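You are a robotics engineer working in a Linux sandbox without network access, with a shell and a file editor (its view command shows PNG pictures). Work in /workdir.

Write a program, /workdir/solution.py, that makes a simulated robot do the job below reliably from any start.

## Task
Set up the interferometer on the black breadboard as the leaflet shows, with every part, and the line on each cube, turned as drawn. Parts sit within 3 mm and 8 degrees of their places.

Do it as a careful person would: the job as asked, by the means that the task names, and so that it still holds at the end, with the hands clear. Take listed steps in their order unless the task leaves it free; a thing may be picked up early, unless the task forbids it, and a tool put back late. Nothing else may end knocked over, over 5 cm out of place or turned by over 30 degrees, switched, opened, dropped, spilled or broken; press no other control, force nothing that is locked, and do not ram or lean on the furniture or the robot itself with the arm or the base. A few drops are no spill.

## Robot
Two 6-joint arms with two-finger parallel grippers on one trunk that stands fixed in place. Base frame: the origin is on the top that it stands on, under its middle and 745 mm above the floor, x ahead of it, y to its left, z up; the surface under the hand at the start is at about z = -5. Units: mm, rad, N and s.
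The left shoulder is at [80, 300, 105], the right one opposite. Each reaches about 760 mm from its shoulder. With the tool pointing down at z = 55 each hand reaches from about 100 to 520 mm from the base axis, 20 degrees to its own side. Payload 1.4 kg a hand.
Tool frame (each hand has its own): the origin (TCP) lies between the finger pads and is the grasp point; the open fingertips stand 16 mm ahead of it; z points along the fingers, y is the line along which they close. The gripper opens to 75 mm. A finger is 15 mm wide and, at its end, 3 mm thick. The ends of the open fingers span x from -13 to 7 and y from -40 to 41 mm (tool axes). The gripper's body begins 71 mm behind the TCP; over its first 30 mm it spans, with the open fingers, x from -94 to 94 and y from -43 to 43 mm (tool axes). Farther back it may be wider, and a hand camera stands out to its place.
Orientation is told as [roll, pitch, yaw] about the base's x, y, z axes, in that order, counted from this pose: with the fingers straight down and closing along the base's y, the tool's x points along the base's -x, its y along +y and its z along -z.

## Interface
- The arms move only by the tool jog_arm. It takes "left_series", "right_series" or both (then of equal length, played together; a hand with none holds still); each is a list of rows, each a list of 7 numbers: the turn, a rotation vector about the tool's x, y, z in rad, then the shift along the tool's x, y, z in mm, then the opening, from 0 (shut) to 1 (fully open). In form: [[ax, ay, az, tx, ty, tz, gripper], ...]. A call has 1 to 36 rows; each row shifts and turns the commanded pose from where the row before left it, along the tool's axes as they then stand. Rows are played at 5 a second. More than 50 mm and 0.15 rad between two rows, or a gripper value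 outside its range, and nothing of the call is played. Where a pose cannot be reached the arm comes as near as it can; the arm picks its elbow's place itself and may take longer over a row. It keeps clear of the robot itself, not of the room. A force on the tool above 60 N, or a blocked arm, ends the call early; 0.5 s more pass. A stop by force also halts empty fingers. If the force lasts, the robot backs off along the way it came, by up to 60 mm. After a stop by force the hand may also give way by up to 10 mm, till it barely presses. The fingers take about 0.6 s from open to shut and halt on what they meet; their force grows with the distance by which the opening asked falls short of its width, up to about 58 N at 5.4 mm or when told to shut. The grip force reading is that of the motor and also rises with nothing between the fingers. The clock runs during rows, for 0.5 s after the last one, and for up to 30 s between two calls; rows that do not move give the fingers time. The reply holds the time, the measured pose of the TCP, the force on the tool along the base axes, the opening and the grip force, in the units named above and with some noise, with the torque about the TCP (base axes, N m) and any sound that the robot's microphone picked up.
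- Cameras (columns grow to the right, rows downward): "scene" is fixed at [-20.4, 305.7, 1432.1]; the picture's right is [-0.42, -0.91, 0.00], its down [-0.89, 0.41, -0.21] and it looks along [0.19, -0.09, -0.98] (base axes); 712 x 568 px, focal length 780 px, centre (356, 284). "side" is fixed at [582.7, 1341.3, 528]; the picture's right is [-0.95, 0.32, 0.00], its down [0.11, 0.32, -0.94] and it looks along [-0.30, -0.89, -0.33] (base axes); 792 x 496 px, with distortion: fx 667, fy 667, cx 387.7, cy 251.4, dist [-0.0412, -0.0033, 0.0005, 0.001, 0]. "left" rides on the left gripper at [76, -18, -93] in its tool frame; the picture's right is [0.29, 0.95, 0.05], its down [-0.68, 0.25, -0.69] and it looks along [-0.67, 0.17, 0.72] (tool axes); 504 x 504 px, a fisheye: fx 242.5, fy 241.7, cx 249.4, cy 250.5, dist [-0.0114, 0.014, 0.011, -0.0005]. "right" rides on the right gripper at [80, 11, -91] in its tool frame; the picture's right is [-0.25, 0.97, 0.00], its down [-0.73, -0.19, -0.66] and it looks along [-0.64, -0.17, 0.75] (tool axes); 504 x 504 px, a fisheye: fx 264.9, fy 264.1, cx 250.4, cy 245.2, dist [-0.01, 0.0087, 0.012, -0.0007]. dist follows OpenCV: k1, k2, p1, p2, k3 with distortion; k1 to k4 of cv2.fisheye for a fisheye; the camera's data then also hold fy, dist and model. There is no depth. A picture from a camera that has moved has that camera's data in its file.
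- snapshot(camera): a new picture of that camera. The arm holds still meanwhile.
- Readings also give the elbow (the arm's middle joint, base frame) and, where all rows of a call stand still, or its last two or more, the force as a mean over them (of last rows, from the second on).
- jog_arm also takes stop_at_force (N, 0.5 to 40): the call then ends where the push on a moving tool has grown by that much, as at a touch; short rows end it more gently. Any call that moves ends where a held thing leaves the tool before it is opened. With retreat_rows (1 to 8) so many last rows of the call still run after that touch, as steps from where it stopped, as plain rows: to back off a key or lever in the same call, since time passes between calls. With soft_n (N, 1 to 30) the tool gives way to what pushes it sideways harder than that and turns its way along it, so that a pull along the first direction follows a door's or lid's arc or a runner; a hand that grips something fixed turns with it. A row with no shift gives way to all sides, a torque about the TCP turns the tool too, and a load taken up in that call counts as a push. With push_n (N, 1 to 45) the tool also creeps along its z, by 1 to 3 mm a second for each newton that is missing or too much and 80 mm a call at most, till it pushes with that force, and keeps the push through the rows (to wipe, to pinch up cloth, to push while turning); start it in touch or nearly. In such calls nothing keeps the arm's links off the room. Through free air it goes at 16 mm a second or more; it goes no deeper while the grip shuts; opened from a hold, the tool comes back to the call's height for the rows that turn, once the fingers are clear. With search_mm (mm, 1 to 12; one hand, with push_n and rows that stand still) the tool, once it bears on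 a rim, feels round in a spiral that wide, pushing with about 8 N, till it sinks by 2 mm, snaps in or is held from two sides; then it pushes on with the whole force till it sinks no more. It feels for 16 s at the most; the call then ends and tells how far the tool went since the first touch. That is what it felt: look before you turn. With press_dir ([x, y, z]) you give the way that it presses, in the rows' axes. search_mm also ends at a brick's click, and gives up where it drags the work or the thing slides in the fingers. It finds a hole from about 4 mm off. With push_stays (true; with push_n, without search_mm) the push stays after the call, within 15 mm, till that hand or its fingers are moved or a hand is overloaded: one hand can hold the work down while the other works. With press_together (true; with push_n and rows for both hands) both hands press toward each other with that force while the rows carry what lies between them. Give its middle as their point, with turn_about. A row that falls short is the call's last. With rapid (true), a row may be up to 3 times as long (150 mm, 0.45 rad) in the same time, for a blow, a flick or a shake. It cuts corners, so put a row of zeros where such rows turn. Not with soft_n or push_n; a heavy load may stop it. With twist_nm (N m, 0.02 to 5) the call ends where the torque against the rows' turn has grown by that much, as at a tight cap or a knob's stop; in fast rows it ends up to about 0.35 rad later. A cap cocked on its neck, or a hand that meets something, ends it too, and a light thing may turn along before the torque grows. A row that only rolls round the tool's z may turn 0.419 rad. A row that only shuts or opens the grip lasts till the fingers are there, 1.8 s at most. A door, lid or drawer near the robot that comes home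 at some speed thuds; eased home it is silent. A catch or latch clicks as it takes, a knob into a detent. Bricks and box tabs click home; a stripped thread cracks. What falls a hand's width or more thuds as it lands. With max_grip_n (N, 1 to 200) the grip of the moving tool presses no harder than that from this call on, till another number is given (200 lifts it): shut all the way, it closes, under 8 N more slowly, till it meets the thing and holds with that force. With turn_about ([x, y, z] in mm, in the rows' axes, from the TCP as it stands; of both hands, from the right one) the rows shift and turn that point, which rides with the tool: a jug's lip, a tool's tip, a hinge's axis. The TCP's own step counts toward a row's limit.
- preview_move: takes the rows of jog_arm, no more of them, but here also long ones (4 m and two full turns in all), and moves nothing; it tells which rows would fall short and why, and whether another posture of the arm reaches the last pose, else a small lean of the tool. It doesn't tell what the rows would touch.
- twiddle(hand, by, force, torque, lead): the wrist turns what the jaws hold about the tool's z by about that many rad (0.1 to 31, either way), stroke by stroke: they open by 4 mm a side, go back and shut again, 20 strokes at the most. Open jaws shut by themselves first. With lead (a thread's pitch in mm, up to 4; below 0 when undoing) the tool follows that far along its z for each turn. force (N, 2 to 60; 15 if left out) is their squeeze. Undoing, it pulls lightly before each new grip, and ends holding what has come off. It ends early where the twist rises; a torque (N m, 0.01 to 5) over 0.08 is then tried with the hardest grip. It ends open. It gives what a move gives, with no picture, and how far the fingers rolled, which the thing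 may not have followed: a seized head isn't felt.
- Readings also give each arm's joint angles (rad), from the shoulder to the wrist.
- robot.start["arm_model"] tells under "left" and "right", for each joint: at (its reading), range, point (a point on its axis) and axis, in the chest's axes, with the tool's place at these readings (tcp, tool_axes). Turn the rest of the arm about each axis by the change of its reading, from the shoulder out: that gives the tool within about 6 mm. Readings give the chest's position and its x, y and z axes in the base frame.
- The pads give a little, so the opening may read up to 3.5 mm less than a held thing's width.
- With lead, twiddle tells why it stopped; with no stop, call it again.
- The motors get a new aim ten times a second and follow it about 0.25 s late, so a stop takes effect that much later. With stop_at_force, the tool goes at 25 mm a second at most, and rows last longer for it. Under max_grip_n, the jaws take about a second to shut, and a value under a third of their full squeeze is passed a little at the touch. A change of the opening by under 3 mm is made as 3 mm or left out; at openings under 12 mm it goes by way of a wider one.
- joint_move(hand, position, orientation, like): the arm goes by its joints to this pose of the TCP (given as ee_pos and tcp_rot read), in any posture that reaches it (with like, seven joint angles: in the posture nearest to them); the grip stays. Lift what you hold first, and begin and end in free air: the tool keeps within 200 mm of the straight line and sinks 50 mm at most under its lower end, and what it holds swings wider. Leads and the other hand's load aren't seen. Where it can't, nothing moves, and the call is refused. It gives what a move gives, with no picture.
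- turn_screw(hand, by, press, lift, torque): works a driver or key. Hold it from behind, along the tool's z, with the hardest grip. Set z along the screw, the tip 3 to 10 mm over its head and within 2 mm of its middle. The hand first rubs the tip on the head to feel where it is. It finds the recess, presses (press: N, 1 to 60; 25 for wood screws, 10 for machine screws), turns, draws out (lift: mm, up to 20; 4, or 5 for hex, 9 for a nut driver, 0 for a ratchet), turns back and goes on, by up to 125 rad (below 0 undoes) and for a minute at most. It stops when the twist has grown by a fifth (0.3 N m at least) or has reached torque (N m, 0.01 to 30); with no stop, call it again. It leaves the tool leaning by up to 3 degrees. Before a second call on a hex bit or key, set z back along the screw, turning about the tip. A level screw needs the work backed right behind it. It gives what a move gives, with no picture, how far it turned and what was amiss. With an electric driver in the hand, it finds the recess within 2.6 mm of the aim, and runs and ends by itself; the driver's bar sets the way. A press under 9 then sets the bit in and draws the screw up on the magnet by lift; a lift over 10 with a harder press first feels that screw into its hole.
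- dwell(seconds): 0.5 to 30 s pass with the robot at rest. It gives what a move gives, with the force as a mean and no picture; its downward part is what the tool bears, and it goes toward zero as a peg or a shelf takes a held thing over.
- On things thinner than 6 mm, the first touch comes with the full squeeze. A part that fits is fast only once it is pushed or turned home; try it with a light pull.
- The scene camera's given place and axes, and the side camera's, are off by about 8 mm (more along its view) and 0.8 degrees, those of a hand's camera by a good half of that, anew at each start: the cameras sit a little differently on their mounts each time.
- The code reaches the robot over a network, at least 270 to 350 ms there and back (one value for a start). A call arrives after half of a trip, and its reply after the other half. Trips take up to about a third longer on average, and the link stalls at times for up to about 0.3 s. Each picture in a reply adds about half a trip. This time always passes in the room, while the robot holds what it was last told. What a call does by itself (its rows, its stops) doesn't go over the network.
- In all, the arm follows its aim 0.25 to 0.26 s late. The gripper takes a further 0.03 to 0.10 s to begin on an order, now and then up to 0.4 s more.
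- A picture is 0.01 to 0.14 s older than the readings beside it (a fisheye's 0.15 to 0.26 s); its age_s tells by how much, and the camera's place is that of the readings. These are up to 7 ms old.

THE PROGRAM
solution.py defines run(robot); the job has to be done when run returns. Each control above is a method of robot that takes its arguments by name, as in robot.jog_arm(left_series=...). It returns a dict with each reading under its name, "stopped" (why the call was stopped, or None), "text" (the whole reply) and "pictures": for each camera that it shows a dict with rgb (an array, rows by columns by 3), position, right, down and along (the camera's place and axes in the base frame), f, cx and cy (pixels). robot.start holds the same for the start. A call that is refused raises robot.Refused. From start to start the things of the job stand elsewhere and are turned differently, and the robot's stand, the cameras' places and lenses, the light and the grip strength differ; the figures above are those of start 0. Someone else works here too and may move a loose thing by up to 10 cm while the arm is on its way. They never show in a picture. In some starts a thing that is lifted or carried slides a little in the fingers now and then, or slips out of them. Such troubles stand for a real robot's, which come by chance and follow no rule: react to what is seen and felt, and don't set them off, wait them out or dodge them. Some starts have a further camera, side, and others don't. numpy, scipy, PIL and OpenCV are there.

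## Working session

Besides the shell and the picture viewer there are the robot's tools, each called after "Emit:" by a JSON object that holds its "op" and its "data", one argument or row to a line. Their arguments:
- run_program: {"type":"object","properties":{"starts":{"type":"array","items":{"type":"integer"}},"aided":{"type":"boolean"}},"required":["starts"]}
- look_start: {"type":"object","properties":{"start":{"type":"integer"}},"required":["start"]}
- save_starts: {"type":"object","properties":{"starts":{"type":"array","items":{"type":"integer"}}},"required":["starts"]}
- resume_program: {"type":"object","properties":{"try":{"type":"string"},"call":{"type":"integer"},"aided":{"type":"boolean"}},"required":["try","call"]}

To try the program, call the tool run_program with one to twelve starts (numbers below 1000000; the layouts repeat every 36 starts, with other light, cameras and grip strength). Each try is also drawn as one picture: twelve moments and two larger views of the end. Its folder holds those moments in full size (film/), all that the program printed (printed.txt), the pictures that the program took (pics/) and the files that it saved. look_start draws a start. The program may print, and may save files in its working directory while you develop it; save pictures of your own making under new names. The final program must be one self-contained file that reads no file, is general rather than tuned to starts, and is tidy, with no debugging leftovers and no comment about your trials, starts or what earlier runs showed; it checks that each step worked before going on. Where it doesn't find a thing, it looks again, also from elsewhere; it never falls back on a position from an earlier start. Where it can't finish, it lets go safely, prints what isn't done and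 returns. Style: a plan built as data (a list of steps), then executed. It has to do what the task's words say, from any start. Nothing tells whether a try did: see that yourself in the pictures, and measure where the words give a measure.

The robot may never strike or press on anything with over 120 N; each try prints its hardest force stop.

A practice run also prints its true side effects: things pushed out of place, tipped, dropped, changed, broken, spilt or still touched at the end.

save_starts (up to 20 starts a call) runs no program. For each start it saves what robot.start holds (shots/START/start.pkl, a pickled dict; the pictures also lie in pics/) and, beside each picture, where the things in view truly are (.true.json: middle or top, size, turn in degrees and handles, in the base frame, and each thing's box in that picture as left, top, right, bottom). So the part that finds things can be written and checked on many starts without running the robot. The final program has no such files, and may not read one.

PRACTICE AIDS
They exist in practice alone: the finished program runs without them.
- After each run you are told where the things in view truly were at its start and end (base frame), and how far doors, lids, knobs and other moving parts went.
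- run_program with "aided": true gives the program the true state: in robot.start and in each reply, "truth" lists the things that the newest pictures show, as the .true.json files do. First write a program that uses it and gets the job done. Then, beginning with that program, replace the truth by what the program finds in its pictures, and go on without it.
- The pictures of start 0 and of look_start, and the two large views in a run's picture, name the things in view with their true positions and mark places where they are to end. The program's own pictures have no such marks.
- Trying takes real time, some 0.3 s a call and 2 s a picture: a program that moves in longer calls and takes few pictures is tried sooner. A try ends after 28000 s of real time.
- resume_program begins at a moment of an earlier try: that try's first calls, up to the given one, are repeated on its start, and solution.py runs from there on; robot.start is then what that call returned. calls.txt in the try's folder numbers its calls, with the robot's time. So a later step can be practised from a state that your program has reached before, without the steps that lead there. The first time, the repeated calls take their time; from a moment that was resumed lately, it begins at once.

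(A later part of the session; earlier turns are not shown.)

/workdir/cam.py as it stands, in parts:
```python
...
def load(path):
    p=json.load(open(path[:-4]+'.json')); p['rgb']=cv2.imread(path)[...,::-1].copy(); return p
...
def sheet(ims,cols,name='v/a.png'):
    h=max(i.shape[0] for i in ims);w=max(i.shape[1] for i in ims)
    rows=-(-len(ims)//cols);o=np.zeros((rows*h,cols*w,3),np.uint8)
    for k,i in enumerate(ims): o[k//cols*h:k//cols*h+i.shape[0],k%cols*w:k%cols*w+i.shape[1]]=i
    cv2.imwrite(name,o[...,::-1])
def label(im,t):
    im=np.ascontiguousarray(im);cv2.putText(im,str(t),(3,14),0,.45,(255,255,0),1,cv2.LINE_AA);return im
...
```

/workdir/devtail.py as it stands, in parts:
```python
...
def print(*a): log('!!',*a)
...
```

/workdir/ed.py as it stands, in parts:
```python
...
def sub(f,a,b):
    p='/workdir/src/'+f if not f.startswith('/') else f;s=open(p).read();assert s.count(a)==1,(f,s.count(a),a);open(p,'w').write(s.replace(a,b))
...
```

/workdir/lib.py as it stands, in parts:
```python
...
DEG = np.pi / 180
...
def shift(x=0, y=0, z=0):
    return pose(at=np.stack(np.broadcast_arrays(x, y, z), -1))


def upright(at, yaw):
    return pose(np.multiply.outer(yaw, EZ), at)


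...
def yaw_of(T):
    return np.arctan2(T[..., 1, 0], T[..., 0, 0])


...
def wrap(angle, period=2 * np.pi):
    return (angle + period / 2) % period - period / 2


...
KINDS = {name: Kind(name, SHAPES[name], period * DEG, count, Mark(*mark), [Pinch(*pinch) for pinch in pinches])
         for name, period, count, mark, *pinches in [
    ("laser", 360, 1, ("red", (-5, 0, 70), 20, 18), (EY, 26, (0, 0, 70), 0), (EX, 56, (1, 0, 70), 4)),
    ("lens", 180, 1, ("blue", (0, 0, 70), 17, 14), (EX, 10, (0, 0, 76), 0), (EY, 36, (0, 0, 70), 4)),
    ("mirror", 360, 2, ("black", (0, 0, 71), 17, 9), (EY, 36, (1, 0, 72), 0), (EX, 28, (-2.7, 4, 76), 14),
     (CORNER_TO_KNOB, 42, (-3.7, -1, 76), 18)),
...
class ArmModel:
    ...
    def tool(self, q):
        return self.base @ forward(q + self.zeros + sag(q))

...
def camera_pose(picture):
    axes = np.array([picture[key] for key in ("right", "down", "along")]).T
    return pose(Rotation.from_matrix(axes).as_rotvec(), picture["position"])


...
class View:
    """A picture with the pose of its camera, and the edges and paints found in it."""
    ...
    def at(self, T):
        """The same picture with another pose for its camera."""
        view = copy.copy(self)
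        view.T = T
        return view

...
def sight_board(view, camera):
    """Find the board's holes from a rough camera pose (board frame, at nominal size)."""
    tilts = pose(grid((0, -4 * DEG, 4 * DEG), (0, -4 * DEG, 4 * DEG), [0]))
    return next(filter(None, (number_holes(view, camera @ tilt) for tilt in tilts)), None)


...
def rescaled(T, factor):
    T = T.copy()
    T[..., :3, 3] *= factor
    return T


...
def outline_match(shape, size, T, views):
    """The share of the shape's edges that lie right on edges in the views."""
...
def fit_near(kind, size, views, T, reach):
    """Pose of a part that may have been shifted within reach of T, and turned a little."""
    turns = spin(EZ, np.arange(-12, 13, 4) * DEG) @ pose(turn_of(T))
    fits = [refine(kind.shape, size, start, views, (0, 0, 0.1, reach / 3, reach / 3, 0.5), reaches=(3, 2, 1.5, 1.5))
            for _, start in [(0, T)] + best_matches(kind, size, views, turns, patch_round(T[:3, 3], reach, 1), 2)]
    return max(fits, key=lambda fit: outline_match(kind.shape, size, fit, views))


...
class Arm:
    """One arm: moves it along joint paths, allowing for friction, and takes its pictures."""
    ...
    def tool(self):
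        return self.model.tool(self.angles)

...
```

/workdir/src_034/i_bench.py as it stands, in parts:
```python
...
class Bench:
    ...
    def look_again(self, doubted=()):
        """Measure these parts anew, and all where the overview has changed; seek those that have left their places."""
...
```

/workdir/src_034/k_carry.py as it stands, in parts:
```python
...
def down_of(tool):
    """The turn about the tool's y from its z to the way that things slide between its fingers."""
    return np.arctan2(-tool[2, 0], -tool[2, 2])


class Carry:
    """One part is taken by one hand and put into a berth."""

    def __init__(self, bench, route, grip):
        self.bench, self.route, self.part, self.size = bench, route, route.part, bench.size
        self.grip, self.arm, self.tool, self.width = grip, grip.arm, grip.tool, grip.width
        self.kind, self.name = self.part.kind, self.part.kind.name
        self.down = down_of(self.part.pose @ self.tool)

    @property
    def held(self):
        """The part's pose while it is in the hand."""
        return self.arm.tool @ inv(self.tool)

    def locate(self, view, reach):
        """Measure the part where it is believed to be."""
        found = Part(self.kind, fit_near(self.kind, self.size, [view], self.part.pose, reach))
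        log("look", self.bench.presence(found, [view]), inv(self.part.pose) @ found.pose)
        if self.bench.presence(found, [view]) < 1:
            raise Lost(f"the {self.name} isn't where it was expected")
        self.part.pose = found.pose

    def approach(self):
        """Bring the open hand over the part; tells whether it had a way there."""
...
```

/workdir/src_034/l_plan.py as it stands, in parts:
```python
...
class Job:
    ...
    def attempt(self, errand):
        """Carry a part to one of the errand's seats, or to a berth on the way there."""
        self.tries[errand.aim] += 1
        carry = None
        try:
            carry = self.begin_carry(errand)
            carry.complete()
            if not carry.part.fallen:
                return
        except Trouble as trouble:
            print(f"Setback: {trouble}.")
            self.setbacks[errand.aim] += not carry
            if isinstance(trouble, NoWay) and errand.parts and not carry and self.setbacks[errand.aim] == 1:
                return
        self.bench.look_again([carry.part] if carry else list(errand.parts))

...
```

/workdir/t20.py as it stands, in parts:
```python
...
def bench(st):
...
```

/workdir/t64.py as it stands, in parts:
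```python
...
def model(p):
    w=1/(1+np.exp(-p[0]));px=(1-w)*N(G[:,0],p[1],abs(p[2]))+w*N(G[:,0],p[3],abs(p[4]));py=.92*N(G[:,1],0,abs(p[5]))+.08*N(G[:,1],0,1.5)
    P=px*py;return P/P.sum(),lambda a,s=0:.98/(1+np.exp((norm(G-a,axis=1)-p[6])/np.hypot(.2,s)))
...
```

View /workdir/runs/037_start572/film.png

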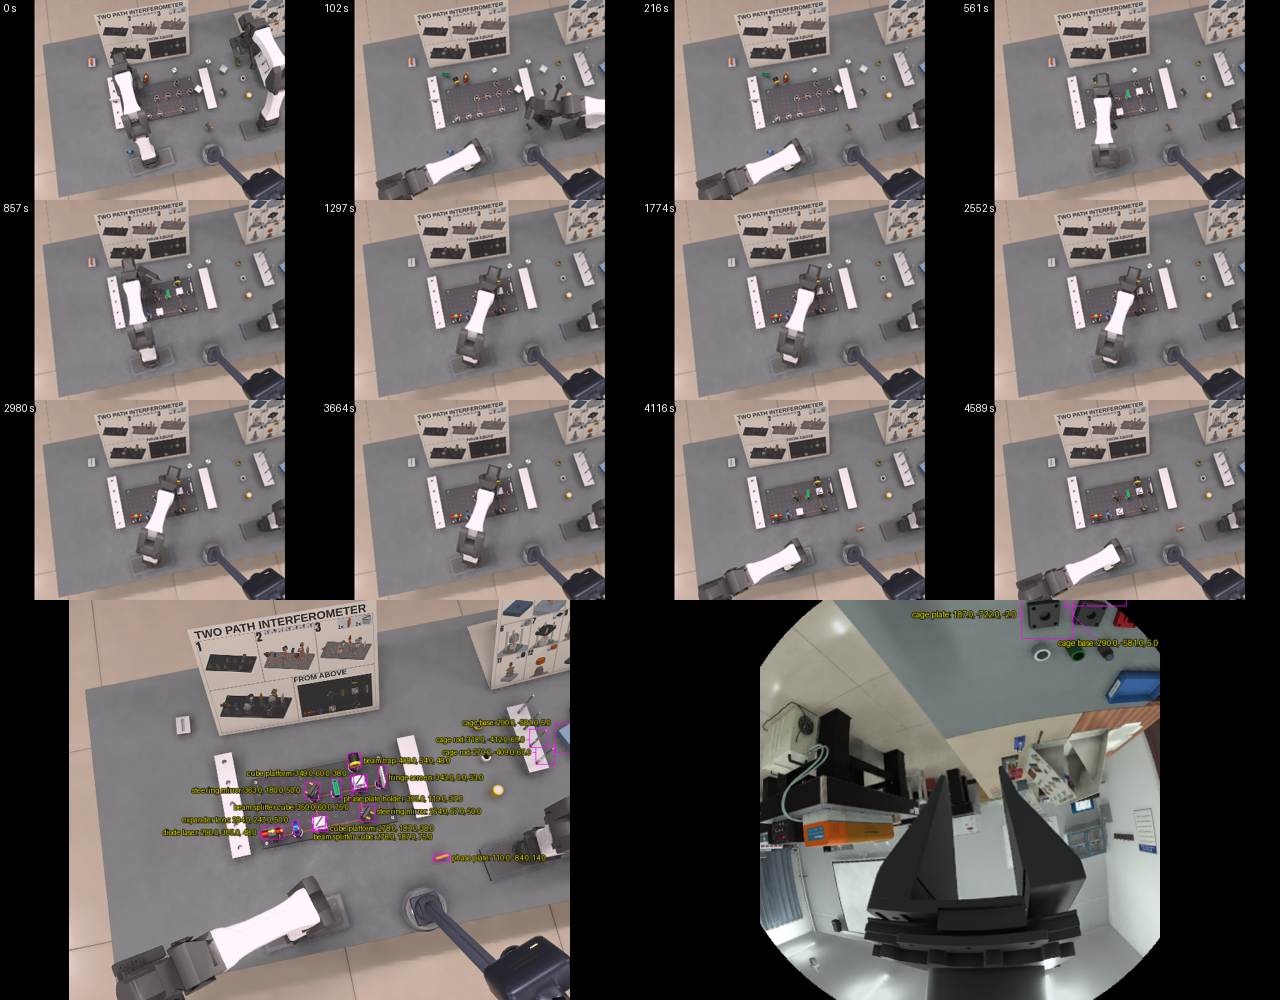

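```bash
cd /workdir && ls runs/037_start572/pics | grep png | tr '\n' ' ' | cut -c1-3000; echo; awk '{print $1,$2,$4}' runs/037_start572/calls.txt | grep -n snapshot | awk '{printf "%s@%s ", $1,$2}' | cut -c1-7000; cat runs/037_start572/pics/$(ls runs/037_start572/pics | grep json | sed -n 150p)
```

```text
000_left.png 000_right.png 000_scene.png 000_side.png 005_scene.png 009_left.png 012_left.png 016_left.png 019_left.png 023_left.png 027_left.png 031_left.png 035_left.png 038_left.png 042_left.png 046_left.png 049_left.png 053_left.png 057_left.png 064_right.png 067_right.png 071_right.png 074_right.png 078_right.png 081_right.png 085_right.png 088_right.png 092_right.png 095_right.png 099_right.png 1004_left.png 1011_left.png 1014_left.png 1020_left.png 1023_left.png 102_right.png 1030_left.png 1037_left.png 1046_left.png 1053_left.png 1060_left.png 1067_left.png 106_right.png 1074_left.png 1085_left.png 1091_left.png 1099_left.png 109_right.png 1105_left.png 1111_left.png 1117_left.png 1125_left.png 1131_left.png 1137_left.png 1145_left.png 1155_left.png 115_right.png 1164_left.png 1167_left.png 1172_left.png 1175_left.png 1182_left.png 1189_left.png 1195_left.png 119_right.png 1203_left.png 1209_left.png 1215_left.png 1221_left.png 1229_left.png 122_right.png 1238_left.png 1246_left.png 1252_left.png 1259_left.png 1265_left.png 126_right.png 1272_left.png 1282_left.png 1289_left.png 1297_left.png 129_right.png 1307_left.png 1314_left.png 1317_left.png 1323_left.png 1326_left.png 132_right.png 1336_left.png 1343_left.png 1351_left.png 1359_left.png 1367_left.png 136_right.png 1375_left.png 1384_left.png 1391_left.png 1397_left.png 139_right.png 1404_left.png 1413_left.png 1419_left.png 1428_left.png 142_right.png 1436_left.png 1446_left.png 1452_left.png 1460_left.png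 146_right.png 1472_left.png 1479_left.png 1482_left.png 1486_left.png 1489_left.png 1496_left.png 1506_left.png 150_right.png 1514_left.png 1520_left.png 1526_left.png 1533_left.png 1539_left.png 153_right.png 1547_left.png 1556_left.png 1563_left.png 1570_left.png 1578_left.png 1587_left.png 1595_left.png 159_left.png 1603_left.png 1609_left.png 1615_left.png 1624_left.png 162_left.png 1631_left.png 1634_left.png 1638_left.png 1641_left.png 1651_left.png 1659_left.png 1665_left.png 166_left.png 1675_left.png 1683_left.png 1689_left.png 1696_left.png 169_left.png 1702_left.png 1709_left.png 1715_left.png 1726_left.png 1734_left.png 173_left.png 1744_left.png 1750_left.png 1759_left.png 1765_left.png 176_left.png 1774_left.png 1785_left.png 1792_left.png 1795_left.png 1799_left.png 179_left.png 1802_left.png 1810_left.png 1822_left.png 1828_left.png 182_left.png 1835_left.png 1843_left.png 1851_left.png 1858_left.png 1865_left.png 186_left.png 1872_left.png 1880_left.png 1887_left.png 1893_left.png 189_left.png 1900_left.png 1907_left.png 1913_left.png 1920_left.png 1929_left.png 1937_left.png 193_left.png 1944_left.png 1947_left.png 1951_left.png 1954_left.png 1961_left.png 1969_left.png 196_left.png 1977_left.png 1984_left.png 1990_left.png 1997_left.png 2007_left.png 200_left.png 2013_left.png 2019_left.png 2025_left.png 2036_left.png 2042_left.png 2049_left.png 204_left.png 2055_left.png 2065_left.png 2074_left.png 2081_left.png 208_left.png 2091_left.png 2098_left.png 2101_le

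3:3@11.1 6:6@20.2 9:9@24.1 12:12@28.1 15:15@31.3 18:18@35.4 21:21@40.7 24:24@47.5 27:27@54.4 30:30@58.7 33:33@62.0 36:36@65.5 39:39@70.0 42:42@74.2 45:45@78.5 50:50@95.0 53:53@98.6 56:56@102.3 59:59@105.9 62:62@109.9 65:65@114.2 68:68@117.5 71:71@122.2 74:74@125.8 77:77@129.7 80:80@133.2 83:83@138.2 86:86@141.3 89:89@144.9 94:94@159.0 97:97@163.4 100:100@166.6 103:103@169.9 106:106@172.8 109:109@176.4 112:112@182.7 115:115@186.4 118:118@191.5 121:121@194.7 124:124@203.6 127:127@208.4 132:132@219.5 135:135@224.4 138:138@231.7 141:141@237.4 144:144@244.3 147:147@248.9 150:150@253.5 153:153@257.0 156:156@260.4 159:159@265.1 162:162@271.5 165:165@275.4 168:168@310.1 172:172@319.2 175:175@324.1 186:186@346.0 192:192@355.4 201:201@372.7 206:206@384.7 212:212@399.1 215:215@406.4 225:225@425.9 230:230@440.4 235:235@452.2 238:238@457.5 248:248@477.2 251:251@483.8 255:255@492.6 258:258@498.8 268:268@518.4 271:271@524.9 276:276@537.4 279:279@544.0 288:288@561.9 291:291@566.3 299:299@586.0 302:302@591.2 313:313@613.2 318:318@630.2 324:324@643.9 327:327@649.0 334:334@660.9 345:345@683.2 350:350@699.1 355:355@711.1 358:358@717.5 368:368@737.6 371:371@744.6 377:377@758.9 380:380@763.5 395:395@796.0 398:398@800.8 404:404@814.1 407:407@819.8 410:410@825.3 413:413@829.2 416:416@834.5 421:421@844.7 424:424@851.0 427:427@856.7 430:430@863.0 433:433@867.7 436:436@872.9 439:439@877.0 444:444@894.8 449:449@905.5 452:452@911.7 455:455@919.0 460:460@931.0 463:463@936.9 471:471@951.4 478:478@963.0 490:490@987.3 496:496@997.2 506:506@1016.8 515:515@1033.9 522:522@1045.6 530:530@1060.2 538:538@1075.0 546:546@1089.6 555:555@1106.5 563:563@1121.0 573:573@1140.3 582:582@1157.8 591:591@1174.5 600:600@1191.4 611:611@1213.7 620:620@1232.0 628:628@1246.5 631:631@1250.1 635:635@1259.0 638:638@1264.2 647:647@1281.1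 654:654@1292.9 662:662@1307.1 668:668@1316.5 676:676@1330.8 685:685@1347.6 693:693@1362.1 701:701@1376.6 709:709@1391.3 716:716@1403.5 725:725@1420.4 733:733@1434.8 740:740@1446.6 746:746@1456.6 752:752@1466.2 759:759@1478.2 766:766@1490.3 779:779@1518.3 786:786@1530.1 789:789@1533.0 793:793@1542.2 796:796@1547.9 804:804@1562.5 810:810@1571.7 816:816@1581.3 824:824@1595.7 834:834@1615.0 840:840@1624.3 847:847@1635.9 853:853@1645.2 861:861@1659.5 872:872@1681.4 880:880@1695.6 891:891@1717.5 900:900@1734.2 908:908@1748.7 916:916@1763.4 924:924@1777.7 932:932@1792.2 940:940@1807.6 947:947@1819.0 950:950@1822.0 956:956@1836.0 959:959@1841.5 966:966@1853.6 973:973@1865.7 981:981@1880.1 988:988@1892.0 995:995@1903.5 1002:1002@1915.3 1009:1009@1927.1 1020:1020@1948.8 1026:1026@1958.4 1033:1033@1970.3 1039:1039@1979.8 1045:1045@1989.0 1051:1051@1998.6 1059:1059@2013.7 1065:1065@2023.5 1071:1071@2032.7 1079:1079@2047.5 1089:1089@2067.8 1097:1097@2082.4 1100:1100@2085.4 1105:1105@2096.8 1108:1108@2102.5 1115:1115@2114.2 1122:1122@2126.0 1128:1128@2135.5 1136:1136@2149.8 1142:1142@2159.1 1148:1148@2168.4 1154:1154@2177.7 1161:1161@2189.4 1170:1170@2206.2 1178:1178@2220.9 1184:1184@2230.1 1191:1191@2241.9 1197:1197@2251.8 1204:1204@2263.8 1214:1214@2283.2 1221:1221@2295.0 1228:1228@2307.1 1238:1238@2327.6 1245:1245@2339.4 1248:1248@2342.5 1254:1254@2356.5 1257:1257@2362.1 1267:1267@2381.6 1274:1274@2393.4 1282:1282@2407.9 1290:1290@2422.2 1297:1297@2433.9 1305:1305@2448.3 1314:1314@2465.1 1321:1321@2476.9 1327:1327@2486.2 1334:1334@2498.2 1343:1343@2515.1 1349:1349@2524.4 1358:1358@2541.5 1365:1365@2553.7 1375:1375@2573.1 1381:1381@2582.2 1389:1389@2596.7 1401:1401@2621.9 1408:1408@2633.5 1411:1411@2636.6 1415:1415@2645.8 1418:1418@2651.5 1425:1425@2663.3 1435:1435@2682.8 1442:1442@2694.4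 1448:1448@2703.9 1454:1454@2713.4 1461:1461@2725.0 1467:1467@2734.2 1475:1475@2748.7 1484:1484@2765.3 1491:1491@2777.5 1498:1498@2789.6 1506:1506@2803.8 1515:1515@2820.6 1522:1522@2832.7 1530:1530@2847.2 1536:1536@2856.6 1542:1542@2866.2 1551:1551@2884.4 1558:1558@2896.1 1561:1561@2899.1 1565:1565@2908.1 1568:1568@2913.7 1578:1578@2932.8 1586:1586@2947.2 1592:1592@2956.4 1602:1602@2975.8 1609:1609@2987.5 1615:1615@2997.0 1622:1622@3008.9 1628:1628@3018.0 1635:1635@3029.8 1641:1641@3039.3 1652:1652@3061.0 1660:1660@3075.5 1670:1670@3095.0 1676:1676@3104.8 1685:1685@3121.9 1691:1691@3131.5 1699:1699@3146.0 1710:1710@3168.7 1717:1717@3180.8 1720:1720@3184.0 1724:1724@3192.9 1727:1727@3198.5 1735:1735@3213.0 1747:1747@3236.9 1753:1753@3246.5 1760:1760@3258.4 1768:1768@3272.9 1776:1776@3287.3 1783:1783@3299.0 1789:1789@3308.4 1796:1796@3320.2 1804:1804@3335.0 1811:1811@3347.0 1817:1817@3356.4 1824:1824@3368.3 1831:1831@3380.1 1837:1837@3389.7 1844:1844@3401.7 1853:1853@3419.3 1861:1861@3434.6 1868:1868@3446.1 1871:1871@3449.1 1875:1875@3458.2 1878:1878@3463.9 1885:1885@3475.8 1892:1892@3487.6 1900:1900@3501.7 1907:1907@3513.5 1913:1913@3522.8 1920:1920@3534.6 1930:1930@3554.2 1936:1936@3563.7 1942:1942@3573.1 1948:1948@3582.6 1959:1959@3605.0 1965:1965@3614.6 1972:1972@3626.4 1978:1978@3636.0 1988:1988@3655.1 1996:1996@3669.5 2003:2003@3681.3 2013:2013@3701.9 2020:2020@3713.5 2023:2023@3716.5 2027:2027@3725.5 2030:2030@3731.1 2036:2036@3740.5 2043:2043@3752.3 2050:2050@3764.4 2058:2058@3779.2 2064:2064@3788.6 2070:2070@3797.9 2078:2078@3812.2 2085:2085@3823.9 2092:2092@3835.8 2100:2100@3850.4 2108:2108@3864.7 2114:2114@3873.9 2122:2122@3888.6 2131:2131@3905.8 2138:2138@3917.6 2145:2145@3929.4 2152:2152@3941.5 2162:2162@3961.9 2169:2169@3973.7 2174:2174@3991.7 2180:2180@4005.7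 2183:2183@4010.3 2191:2191@4024.2 2194:2194@4030.3 2201:2201@4047.0 2204:2204@4054.1 2211:2211@4065.9 2217:2217@4085.6 2229:2229@4115.6 2232:2232@4124.4 2235:2235@4129.3 2238:2238@4133.2 2243:2243@4142.8 2246:2246@4147.3 2249:2249@4155.1 2252:2252@4159.4 2255:2255@4166.5 2260:2260@4180.7 2263:2263@4184.7 2268:2268@4196.8 2271:2271@4203.0 2274:2274@4206.3 2277:2277@4209.5 2280:2280@4216.7 2283:2283@4240.7 2287:2287@4249.8 2290:2290@4252.9 2299:2299@4270.0 2304:2304@4289.1 2310:2310@4302.8 2313:2313@4308.6 2320:2320@4320.1 2323:2323@4326.6 2326:2326@4334.2 2329:2329@4338.7 2334:2334@4349.2 2337:2337@4353.2 2341:2341@4363.5 2344:2344@4367.4 2349:2349@4382.9 2353:2353@4391.7 2356:2356@4397.5 2363:2363@4409.3 2366:2366@4417.9 2369:2369@4422.1 2372:2372@4429.1 2375:2375@4435.1 2378:2378@4438.6 2381:2381@4446.9 2387:2387@4460.7 2390:2390@4467.6 2398:2398@4482.4 2407:2407@4499.9 2415:2415@4513.8 2418:2418@4518.3 2423:2423@4529.6 2426:2426@4532.3 2435:2435@4548.0 2438:2438@4553.8 2441:2441@4557.9 2444:2444@4564.8 2447:2447@4570.7 2450:2450@4577.9 2453:2453@4581.6 
{"position": [242.9, 126.8, 171.7], "right": [-0.0861, 0.9957, -0.0342], "down": [0.4163, 0.0672, 0.9067], "along": [0.9052, 0.0639, -0.4202], "f": 261.0, "cx": 244.9, "cy": 255.1, "fy": 260.2, "dist": [-0.0345, 0.0093, 0.0083, -0.0012], "model": "fisheye", "age_s": 0.236}
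```

```bash
cd /workdir && cat cam.py | head -70; cat devtail.py; cat recorder.py; cat vw.py; cat brief.sh; grep -n "log(" src/*.py
```

```text
import numpy as np, cv2, json, pickle
def load(path):
    p=json.load(open(path[:-4]+'.json')); p['rgb']=cv2.imread(path)[...,::-1].copy(); return p
def camR(p): return np.array([p['right'],p['down'],p['along']]).T
def proj(p,X):
    c=(np.asarray(X,float)-np.array(p['position']))@camR(p)
    fy=p.get('fy',p['f'])
    if p.get('model')=='fisheye':
        r=np.hypot(c[...,0],c[...,1])+1e-9;t=np.arctan2(r,c[...,2]);k=p['dist'];t2=t*t
        d=t*(1+t2*(k[0]+t2*(k[1]+t2*(k[2]+t2*k[3]))))/r
        x,y=c[...,0]*d,c[...,1]*d
    else:
        x,y=c[...,0]/c[...,2],c[...,1]/c[...,2]
        if 'dist' in p:
            k=p['dist'];r2=x*x+y*y;g=1+r2*(k[0]+r2*(k[1]+r2*k[4]))
            x,y=x*g+2*k[2]*x*y+k[3]*(r2+2*x*x),y*g+k[2]*(r2+2*y*y)+2*k[3]*x*y
    return np.stack([p['f']*x+p['cx'],fy*y+p['cy']],-1)
def lookat(p,X,w=110,n=440,up=(0,0,1)):
    X=np.array(X,float);z=X-np.array(p['position']);z/=np.linalg.norm(z);x=np.cross(z,up);x/=np.linalg.norm(x);y=np.cross(z,x)
    g=(np.arange(n)-n/2+.5)*w/n
    P=X+g[None,:,None]*x+g[:,None,None]*y
    return cv2.remap(p['rgb'],proj(p,P).astype(np.float32),None,cv2.INTER_CUBIC)
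def ortho(p,z,x0=-100,x1=750,y0=-750,y1=950,mm=1.):
    xs=np.arange(x1,x0,-mm);ys=np.arange(y1,y0,-mm)
    P=np.stack(np.broadcast_arrays(xs[:,None],ys[None,:],z),-1)
    return cv2.remap(p['rgb'],proj(p,P).astype(np.float32),None,cv2.INTER_CUBIC)
def sheet(ims,cols,name='v/a.png'):
    h=max(i.shape[0] for i in ims);w=max(i.shape[1] for i in ims)
    rows=-(-len(ims)//cols);o=np.zeros((rows*h,cols*w,3),np.uint8)
    for k,i in enumerate(ims): o[k//cols*h:k//cols*h+i.shape[0],k%cols*w:k%cols*w+i.shape[1]]=i
    cv2.imwrite(name,o[...,::-1])
def label(im,t):
    im=np.ascontiguousarray(im);cv2.putText(im,str(t),(3,14),0,.45,(255,255,0),1,cv2.LINE_AA);return im
def views(run):
    out=[];last=None
    for n,k,r in pickle.load(open(f'runs/{run}/log.pkl','rb')):
        if 'left_ee_pos' in r: last=r
        if n=='snapshot':
            p=dict(r['pictures'][k['camera']]);p['name']=k['camera'];p['read']=last;p['truth']=r.get('truth');out.append(p)
    return out
def plot(series,title='',w=300,h=220,line=False):
    im=np.full((h,w,3),255,np.uint8);X=np.concatenate([s[0] for s in series]);Y=np.concatenate([s[1] for s in series])
    x0,x1,y0,y1=X.min(),X.max()+1e-9,Y.min(),Y.max()+1e-9
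    f=lambda x,y:(int(40+(x-x0)/(x1-x0)*(w-50)),int(h-20-(y-y0)/(y1-y0)*(h-40)))
    cv2.line(im,f(x0,0),f(x1,0),(200,200,200));cv2.line(im,f(0,y0),f(0,y1),(200,200,200))
    for (x,y),c in zip(series,[(0,0,220),(220,0,0),(0,150,0),(0,0,0),(200,120,0),(160,0,160)]*9):
        P=[f(a,b) for a,b in zip(x,y)]
        for p in P: cv2.circle(im,p,2,c,-1)
        if line: cv2.polylines(im,[np.int32(P)],False,c)
    for t,p in ((f'{y0:.2f}',(0,h-20)),(f'{y1:.2f}',(0,22)),(f'{x0:.2f}',(35,h-4)),(f'{x1:.2f}',(w-45,h-4)),(title,(70,12))): cv2.putText(im,t,p,0,.38,(0,0,0),1,cv2.LINE_AA)
    return im


import time,traceback,sys,resource
np.set_printoptions(precision=2,suppress=True,linewidth=190)
def show(T): x=nudge_of(T);return np.r_[x[:3]/DEG,x[3:]]
ROB=[None];DUMP=[];LOG=[];_print=print
SEARCH=[]
def log(*a):
    if a[0]=='search': b=a[1];SEARCH.append(dict(i=len(ROB[0].log)-1,views=[(v.index,v.T,v.covered) for v in b.views],over=[(v.index,v.T,()) for v in b.overviews],parts=[(p.kind.name,p.pose) for p in b.parts],cells=np.packbits(a[2]),arms=[x.hand for x in b.arms]));return
    def f(x):
        if isinstance(x,str): return x
        x=np.asarray(x,float)
        if x.shape==(4,4): x=show(x)
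        return '['+' '.join(f'{v:.1f}' for v in x)+']' if x.size>1 else f'{x.item():.2f}'
    LOG.append(' '.join([str(len(ROB[0].log)-1),*map(f,a)]));open('log.txt','a').write(LOG[-1]+'\n')
def print(*a): log('!!',*a)
def pics_of(views):
    return [(v.index,v.T) for v in views]
_init=View.__init__
def _vi(s,*a): _init(s,*a);s.index=len(ROB[0].log)-1;s.covered=a[2] if len(a)>2 else ()
View.__init__=_vi
def dumping(name):
    old=globals()[name]
    def f(kind,size,views,*a):
        r=old(kind,size,views,*a);DUMP.append(dict(f=name,i=len(ROB[0].log)-1,kind=kind.name,size=size,views=[(v.index,v.T,v.covered) for v in (views if isinstance(views,list) else [views])],args=a,fit=r,board=JOB[0].bench.board,tools={x.hand:x.tool for x in JOB[0].bench.arms}));return r
    globals()[name]=f
for _n in ('fit_held','fit_near','fit_tumbled'): dumping(_n)
JOB=[None];_ji=Job.__init__
def _j(s,r): JOB[0]=s;_ji(s,r)
Job.__init__=_j
_run=run
def run(robot):
    ROB[0]=robot=Rec(robot)
    try: _run(robot)
    except Exception: print(traceback.format_exc())
    b=JOB[0].bench
    pickle.dump(dict(dump=DUMP,search=SEARCH,board=b.board,size=b.size,scene=b.scene_pose,errors={a.hand:a.model.errors for a in b.arms},parts=[(p.kind.name,p.pose) for p in b.parts]),open('dump.pkl','wb'))
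    log('cpu',time.process_time(),'MB',resource.getrusage(0).ru_maxrss/1e3)
    robot.save();_print(LOG[-2][:200],LOG[-1])
import pickle
class Rec:
    def __init__(s,robot):
        s.r=robot;s.start=robot.start;s.Refused=robot.Refused;s.log=[('start',{},robot.start)]
    def __getattr__(s,n):
        def f(**k):
            r=getattr(s.r,n)(**k);s.log.append((n,k,r));return r
        return f
    def save(s): pickle.dump(s.log,open('log.pkl','wb'))
from tr import *
import sys
def crops(run,idx,n=300,w=110):
    L=pickle.load(open(f'runs/{run}/log.pkl','rb'));D=pickle.load(open(f'runs/{run}/dump.pkl','rb'));ims=[]
    for d in D['dump']:
        if d['i'] in idx:
            j,T,cov=d['views'][0];p=list(L[j][2]['pictures'].values())[0];v=View(p,T,cov)
            t=[(t['yaw'],t['tilt']) for t in L[j][2].get('truth',[]) if NAME.get(t['name'])==d['kind']]
            ims.append(overlay(v,KINDS[d['kind']].shape,d['size'],d['fit'],n,w,f"{j} {t}"))
    return ims
if __name__=='__main__':
    ims=[]
    for a in sys.argv[1:]:
        r,i=a.split(':');ims+=crops(r,[int(x) for x in i.split(',')],330)
    cam.sheet(ims,4)
#!/bin/bash
for d in "$@"; do echo "--- $d"; grep -E '==|MISS|!!|cpu|Error|Trouble|NoWay' runs/$d/log.txt | awk '{ if ($2=="MISS") {m++} else { if (m) printf " MISSx" m; m=0; if ($2=="==") {sub(/\[.*/,""); n=split($0,w," "); printf " | %s %s%s %s %s/%d", w[1], w[3], (n>8?"-h":""), substr(w[n-4],1,1), w[n-3], w[n-1]} else printf "\n%s\n", substr($0,1,150)} }' | grep -v '^$' | uniq -c | sed 's/^ *1 //'; done
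src/d_camera.py:115:        plain = np.uint8((np.abs(np.log(light + 1e-3)) < 0.5) & (np.ptp(colour, axis=2) < 0.17 * light)
src/d_camera.py:136:        cyan = np.log(cv2.GaussianBlur(self.balanced, (0, 0), 1.5) + 0.05) @ np.float32([-1, 0.5, 0.5])
src/f_match.py:6:    mesh = coarseness * 1.5 ** np.round(np.log(norm(eye)) / np.log(1.5))
src/i_bench.py:278:            log("admit", part.kind.name, self.merit(part), self.novelty(part), self.middle(part), lean_of(part.pose) / DEG, any(self.overlap(part, other) for other in self.parts), self.is_borne(part)) if self.merit(part) > 0.6 else 0
src/i_bench.py:313:            log("search", self, cells)
src/i_bench.py:328:        log("confirm", part.kind.name, [match(shape, self.size, part.pose, views)[0] * 10, self.presence(part, views), len(views)], self.on_board(part.pose))
src/k_carry.py:31:        log("look", self.bench.presence(found, [view]), inv(self.part.pose) @ found.pose)
src/k_carry.py:55:        log("down", inv(goal) @ arm.tool)
src/k_carry.py:63:        log("closed", arm.opening - self.width, inv(goal) @ arm.tool)
src/k_carry.py:84:        log("held", [10 * outline_match(self.kind.shape, self.size, x, [view.at(arm.model.mount)]) for x in (inv(self.tool), T)], T @ self.tool, (arm.tool @ T - self.held)[:3, 3])
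src/k_carry.py:103:        log("over", (self.held - target)[:3, 3] - rim * EZ, turn_of(self.held @ inv(target)) / DEG)
src/k_carry.py:107:            log("lower", height, offset)
src/k_carry.py:119:            log("MISS")
src/k_carry.py:131:                log("berth", berth.price, berth.depth)
src/l_plan.py:113:            log("==", route.part.kind.name + "!" * int(route.anyhow), grip.arm.hand, grip.price, grip.width, np.arctan2(grip.tool[2, 0], -grip.tool[2, 2]) / DEG, grip.tool[2, 3], route.part.pose[:3, 3])
```

```bash
cd /workdir && cat > t80.py <<'E'
import cam,glob,os,sys,numpy as np
fs=sorted(glob.glob('runs/037_start572/pics/*_left.png'),key=lambda f:int(os.path.basename(f).split('_')[0]))
n=[int(os.path.basename(f).split('_')[0]) for f in fs]
print([k for k in n if 480<k<760])
sel=[f for f,k in zip(fs,n) if 500<k<560]+[f for f,k in zip(fs,n) if 680<k<720]+[f for f,k in zip(fs,n) if 1305<k<1345]
cam.sheet([cam.label(cam.load(f)['rgb'][110:400,110:400],os.path.basename(f)) for f in sel[:20]],5)
E
python3 t80.py
```

```text
[483, 486, 489, 500, 503, 506, 511, 514, 523, 530, 542, 548, 559, 568, 575, 584, 592, 600, 609, 618, 628, 637, 647, 656, 667, 677, 685, 688, 692, 695, 704, 711, 720, 726, 734, 743, 751]
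```

View /workdir/v/a.png

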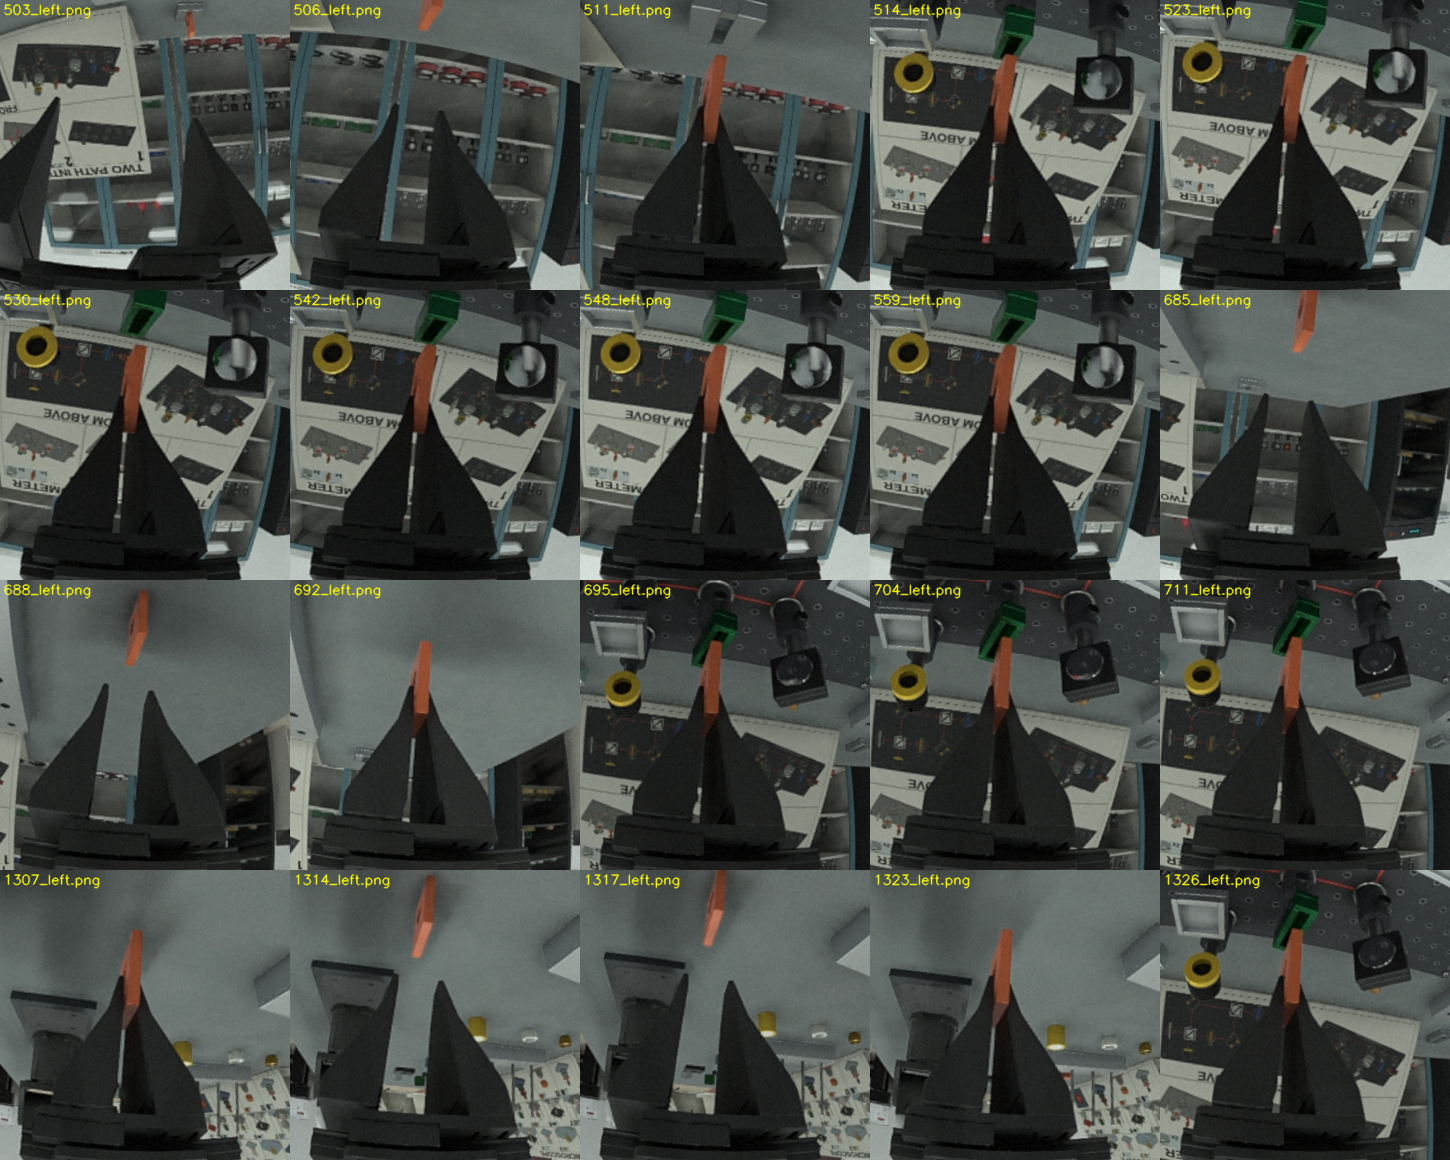

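```bash
cd /workdir && cat > t81.py <<'E'
import cam,glob,os,sys,pickle
from lib import *
np.set_printoptions(precision=2,suppress=True,linewidth=180)
R='runs/037_start572/pics/'
fs=sorted(glob.glob(R+'*_left.png'),key=lambda f:int(os.path.basename(f).split('_')[0]))
n=[int(os.path.basename(f).split('_')[0]) for f in fs]
S=pickle.load(open('shots/572/start.pkl','rb'))
class Rb: start=S
arm=Arm(Rb,'left')
size=.957
yaw=-95.7*DEG
B=upright([355,119,7],yaw)@shift(-37.5*size,-12.5*size)
H=KINDS['plate holder']
ims=[]
for k,f in zip(n,fs):
    if k in (695,704,711,720,726,1326,1336,1343,1802,1810) or 275<k<300:
        p=cam.load(f);v=View(p,camera_pose(p))
        s=sight_board(v,rescaled(inv(B)@v.T,1/size))
        if not s: print(k,'no board');continue
        C=rescaled(s.camera,size);tool=C@inv(arm.model.mount)
        v=v.at(C)
        T=fit_near(H,size,[v],shift(37.5*size,12.5*size,4*size),3)
        print(k,s.holes,'jaw dir',wrap(np.arctan2(tool[1,1],tool[0,1]),np.pi)/DEG,'roll',tool[2,1]/DEG,'tcp',tool[:3,3]/size,'holder',yaw_of(T)/DEG,T[:3,3]/size,outline_match(H.shape,size,T,[v]))
E
echo ok
```

```text
ok
```

Emit:
{"op": "save_starts", "data": {
  "starts": [572]
}}

```text
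shots/572: start.pkl, pics/000_scene.true.json, pics/000_right.true.json, pics/000_left.true.json, pics/000_side.true.json
```

```bash
cd /workdir && python3 t81.py
```

```text
277 64 jaw dir -0.007667464355498514 roll -0.40927191598285695 tcp [ 43.28   1.56 120.05] holder 9.573713566035519 [36.06 14.07  3.81] 0.28232907595448997
288 63 jaw dir -0.3929524261288786 roll -0.8879725701672175 tcp [ 43.77   5.99 124.95] holder -0.3536043870041095 [37.1  12.44  3.76] 0.42474550744680245
291 no board
295 no board
298 52 jaw dir 0.17619722135990334 roll 0.4432753654342497 tcp [169.09   6.6  132.98] holder -0.08600177757640784 [37.38 11.87  3.82] 0.3925551980665461
695 54 jaw dir -0.7747073023190142 roll 0.7665216832863477 tcp [ 46.1    1.26 121.65] holder -10.655812471713944 [37.76 10.95  4.21] 0.3287764576669218
704 51 jaw dir -0.7485279497794849 roll 0.402960590312004 tcp [ 42.78   6.27 121.7 ] holder -10.665889132961611 [37.65 11.17  4.19] 0.3791656026356159
711 52 jaw dir -0.3484690353190224 roll 0.41449516967157934 tcp [ 45.22   7.67 126.95] holder -11.19554935597132 [37.84 11.63  4.18] 0.4022524243199875
720 53 jaw dir -0.2110015832536807 roll 0.2160009707944025 tcp [ 44.41   5.39 128.09] holder -11.265092218007556 [37.75 12.4   3.9 ] 0.40295767665358606
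726 51 jaw dir -0.4531522591397565 roll 0.21301551680606298 tcp [ 45.46   3.9  127.44] holder -11.13495842539879 [37.82 11.73  4.16] 0.3705965355426818
1326 53 jaw dir -0.29070180689866254 roll -0.12511699336630688 tcp [ 45.08   7.07 125.15] holder -9.489306728634682 [37.91 11.88  4.22] 0.37986608765329666
1336 52 jaw dir -0.6576052002501452 roll 0.07825239840394135 tcp [ 45.29   8.18 124.44] holder -10.90789213525369 [37.65 11.78  4.1 ] 0.3684848237978804
1343 51 jaw dir -0.5628938018233107 roll 0.16327794134828755 tcp [ 44.85  10.55 127.68] holder -10.833336478831782 [37.58 11.62  4.18] 0.4149255521349379
1802 54 jaw dir -0.5382412514921159 roll 0.047330388752684686 tcp [ 48.65   6.11 125.04] holder -10.758359420782925 [37.83 12.16  4.24] 0.3395404773100153
1810 53 jaw dir -0.7542623069878114 roll 0.18200476871475485 tcp [ 46.18   8.48 126.03] holder -11.272037660573298 [37.67 12.    4.22] 0.36819411145697295
```

```bash
cd /workdir; cat > t80.py <<'E'
import cam,glob,os,sys,numpy as np,cv2
fs=sorted(glob.glob('runs/037_start572/pics/*_left.png'),key=lambda f:int(os.path.basename(f).split('_')[0]))
n=[int(os.path.basename(f).split('_')[0]) for f in fs]
sel=[f for f,k in zip(fs,n) if 512<k<680]
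cam.sheet([cam.label(cv2.resize(cam.load(f)['rgb'][70:230,200:320],None,fx=2,fy=2,interpolation=cv2.INTER_CUBIC),os.path.basename(f)) for f in sel[:18]],6)
E
python3 t80.py; cat src/k_carry.py | sed -n 86,165p
```

```text
        arm.load = apply(T, self.size * np.vstack(self.kind.shape.outlines)[::3])
        return view

    def hover(self, berth, aim):
        """Bring the part over the berth and measure it there; returns the target as the arm reckons it."""
        arm, over = self.arm, shift(z=berth.depth + HOVER) @ berth.pose
        if norm((self.held - over)[:3, 3]) > 15 or norm(turn_of(inv(self.held) @ over)) > 0.2:
            arm.travel(self.route.room, arm.model.angles(over @ self.tool), [arm.model.angles(berth.pose @ self.tool)])
        view = self.check_hold(0.1)
        away = unit((over - view.T)[:3, 3] * (1, 1, 0))
        return pose(at=aim @ np.array([away, np.cross(EZ, away)])) @ inv(self.bench.drift(view)) @ berth.pose

    def insert(self, target, rim):
        """Lower the part's foot past the rim to the target; tells whether it went all the way."""
        arm, foot, place = self.arm, inv(self.tool)[:3, 3], target[:3, 3].copy()
        arm.glide(shift(z=rim + 11) @ target @ self.tool)
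        arm.come_down(foot, place + (rim + 2.5) * EZ, 0.55 if rim else 3)
        log("over", (self.held - target)[:3, 3] - rim * EZ, turn_of(self.held @ inv(target)) / DEG)
        for height in np.unique(np.maximum([rim - 7, rim - 15, -3], -3))[::-1]:
            arm.glide(arm.bringing(foot, place + height * EZ), 2)
            offset = self.held[:3, 3] - place
            log("lower", height, offset)
            if offset[2] > max(height + 4.5, 0.38 * rim, rim - 12) or norm(offset[:2]) > 5:
                return not rim
            place[:2] += offset[:2]
        return True

    def put(self, berth):
        """Try to get the part into a berth; tells whether it is in."""
        for aim in AIMS * (1, 1 if self.part.has_post else 0.6):
            target = self.hover(berth, aim)
            if self.insert(target, berth.depth):
                return True
            log("MISS")
            self.arm.relax()
            self.arm.glide(shift(z=berth.depth + HOVER - (self.held - target)[2, 3]) @ self.arm.tool)
        return False

    def deliver(self):
        """Put the part into the best berth that takes it, or else back where it was."""
        refused = []
        for _ in range(6):
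            berths = [berth for berth in self.route.best_berths(self.grip, self.tool)
                      if all(norm((berth.pose - other.pose)[:3, 3]) > 1 for other in refused)]
            for berth in berths[:1]:
                log("berth", berth.price, berth.depth)
                try:
                    if self.put(berth):
                        self.part.pose = berth.pose
                        return
                except Trouble as trouble:
                    self.check_grip()
                    print(f"While carrying the {self.name}: {trouble}.")
                refused.append(berth)
            self.route.allow_detours()
        self.bench.failed_grips.append(self.part.pose @ self.grip.tool)
        self.put(present_berth(self.bench, self.part))
        raise Trouble(f"there is no place to put the {self.name}")

    def let_go(self):
        arm = self.arm
        arm.relax()
        arm.set_opening(self.grip.opening)
        arm.load = np.zeros((0, 3))
        if arm.tool[2, 3] < self.bench.table + PART_HEIGHT + 20:
            arm.rise(50)

    def complete(self):
        """With the hand over the part: take it, deliver it and see that it stays."""
        try:
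            self.take()
            self.deliver()
        finally:
            self.let_go()
        view = self.arm.look()
        self.locate(view.at(self.bench.drift(view) @ view.T), 3)
```

View /workdir/v/a.png

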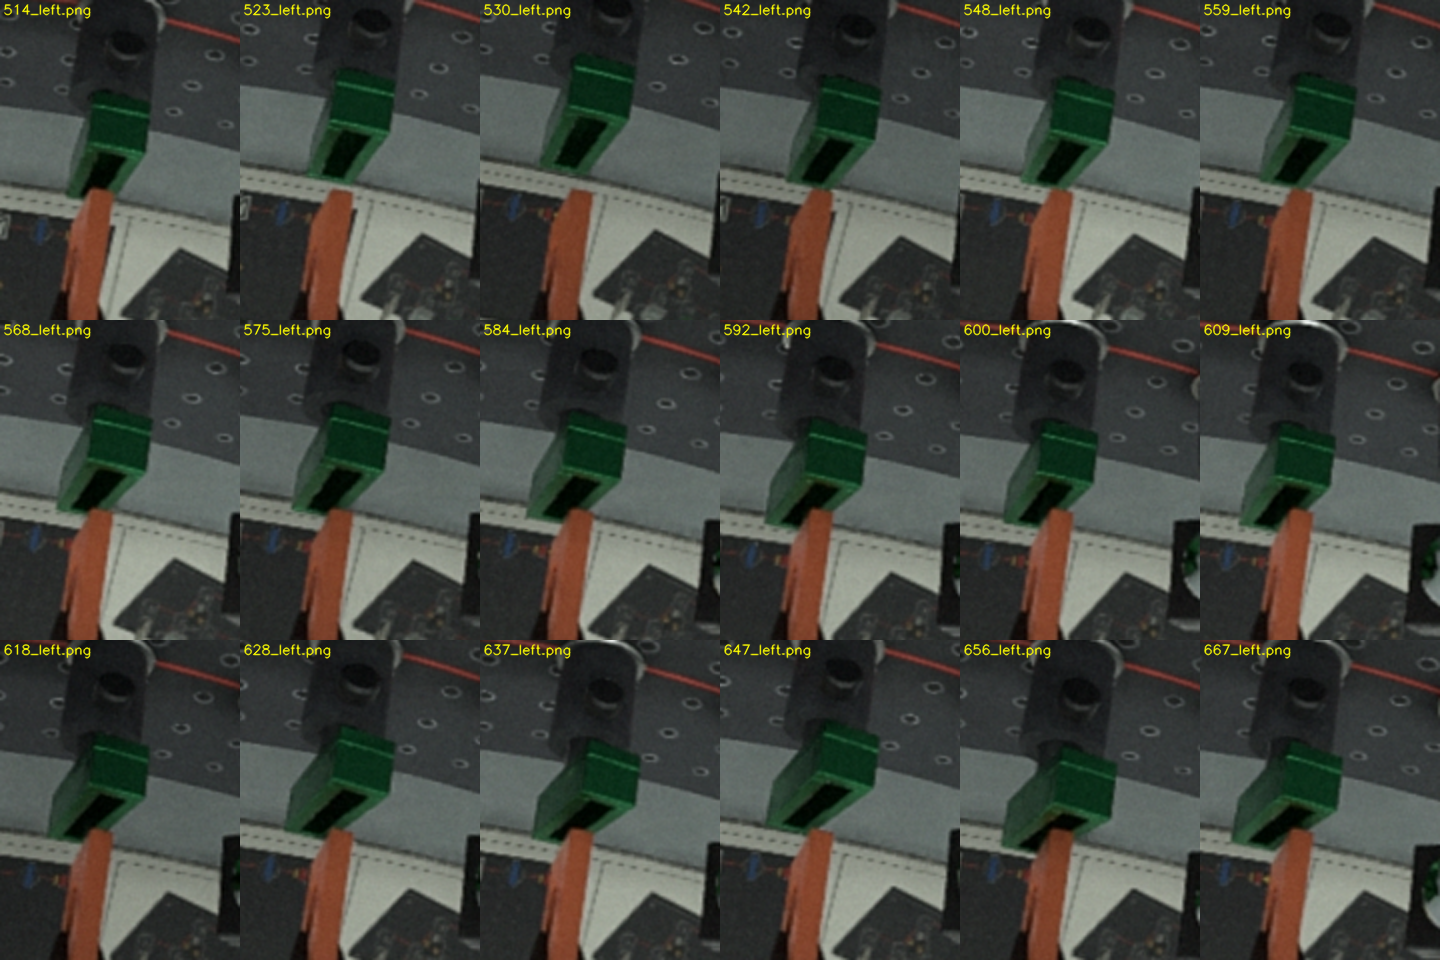

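```bash
cd /workdir && cat > /tmp/e.py <<'E'
from ed import *
sub('k_carry.py','''        self.down = down_of(self.part.pose @ self.tool)

''','''        self.down, self.refused = down_of(self.part.pose @ self.tool), []

''')
sub('k_carry.py','''        refused = []
        for _ in range(6):''','''        for _ in range(6):''')
sub('k_carry.py','for other in refused)]','for other in self.refused)]')
sub('k_carry.py','                refused.append(berth)','                self.refused.append(berth)')
sub('k_carry.py','''    def locate(self, view, reach):''','''    @property
    def touched(self):
        """The part itself, and those that it wouldn't go into and may have turned."""
        return [self.part] + [part for part in self.bench.parts if part is not self.part
                              and any(norm((part.pose - berth.pose)[:2, 3]) < 15 for berth in self.refused)]

    def locate(self, view, reach):''')
sub('l_plan.py','if not carry.part.fallen:','if not (carry.part.fallen or carry.refused):')
sub('l_plan.py','look_again([carry.part] if carry','look_again(carry.touched if carry')
E
PYTHONPATH=. python3 /tmp/e.py; diff -r src_034 src; ./build.sh devtail.py; for r in $(cd runs; ls -d 02[1-9]_* 03[2-4]_*); do [ -f runs/$r/log.txt ] && ./brief.sh $r | tr '\n' ' ' | grep -oE "(--- [0-9a-z_]+|[0-9]+ (plate|cube)!? [lr] [0-9.]+ [-0-9./]+( MISSx[0-9]+)?)" | grep -E "^---|MISS" | tr '\n' ' '; done | sed 's/--- /\n/g' | grep MISS
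```

```text
diff -r src_034/k_carry.py src/k_carry.py
21c21
<         self.down = down_of(self.part.pose @ self.tool)
---
>         self.down, self.refused = down_of(self.part.pose @ self.tool), []
27a28,33
>     @property
>     def touched(self):
>         """The part itself, and those that it wouldn't go into and may have turned."""
>         return [self.part] + [part for part in self.bench.parts if part is not self.part
>                               and any(norm((part.pose - berth.pose)[:2, 3]) < 15 for berth in self.refused)]
> 
126d131
<         refused = []
129c134
<                       if all(norm((berth.pose - other.pose)[:3, 3]) > 1 for other in refused)]
---
>                       if all(norm((berth.pose - other.pose)[:3, 3]) > 1 for other in self.refused)]
139c144
<                 refused.append(berth)
---
>                 self.refused.append(berth)
diff -r src_034/l_plan.py src/l_plan.py
125c125
<             if not carry.part.fallen:
---
>             if not (carry.part.fallen or carry.refused):
132c132
<         self.bench.look_again([carry.part] if carry else list(errand.parts))
---
>         self.bench.look_again(carry.touched if carry else list(errand.parts))
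```

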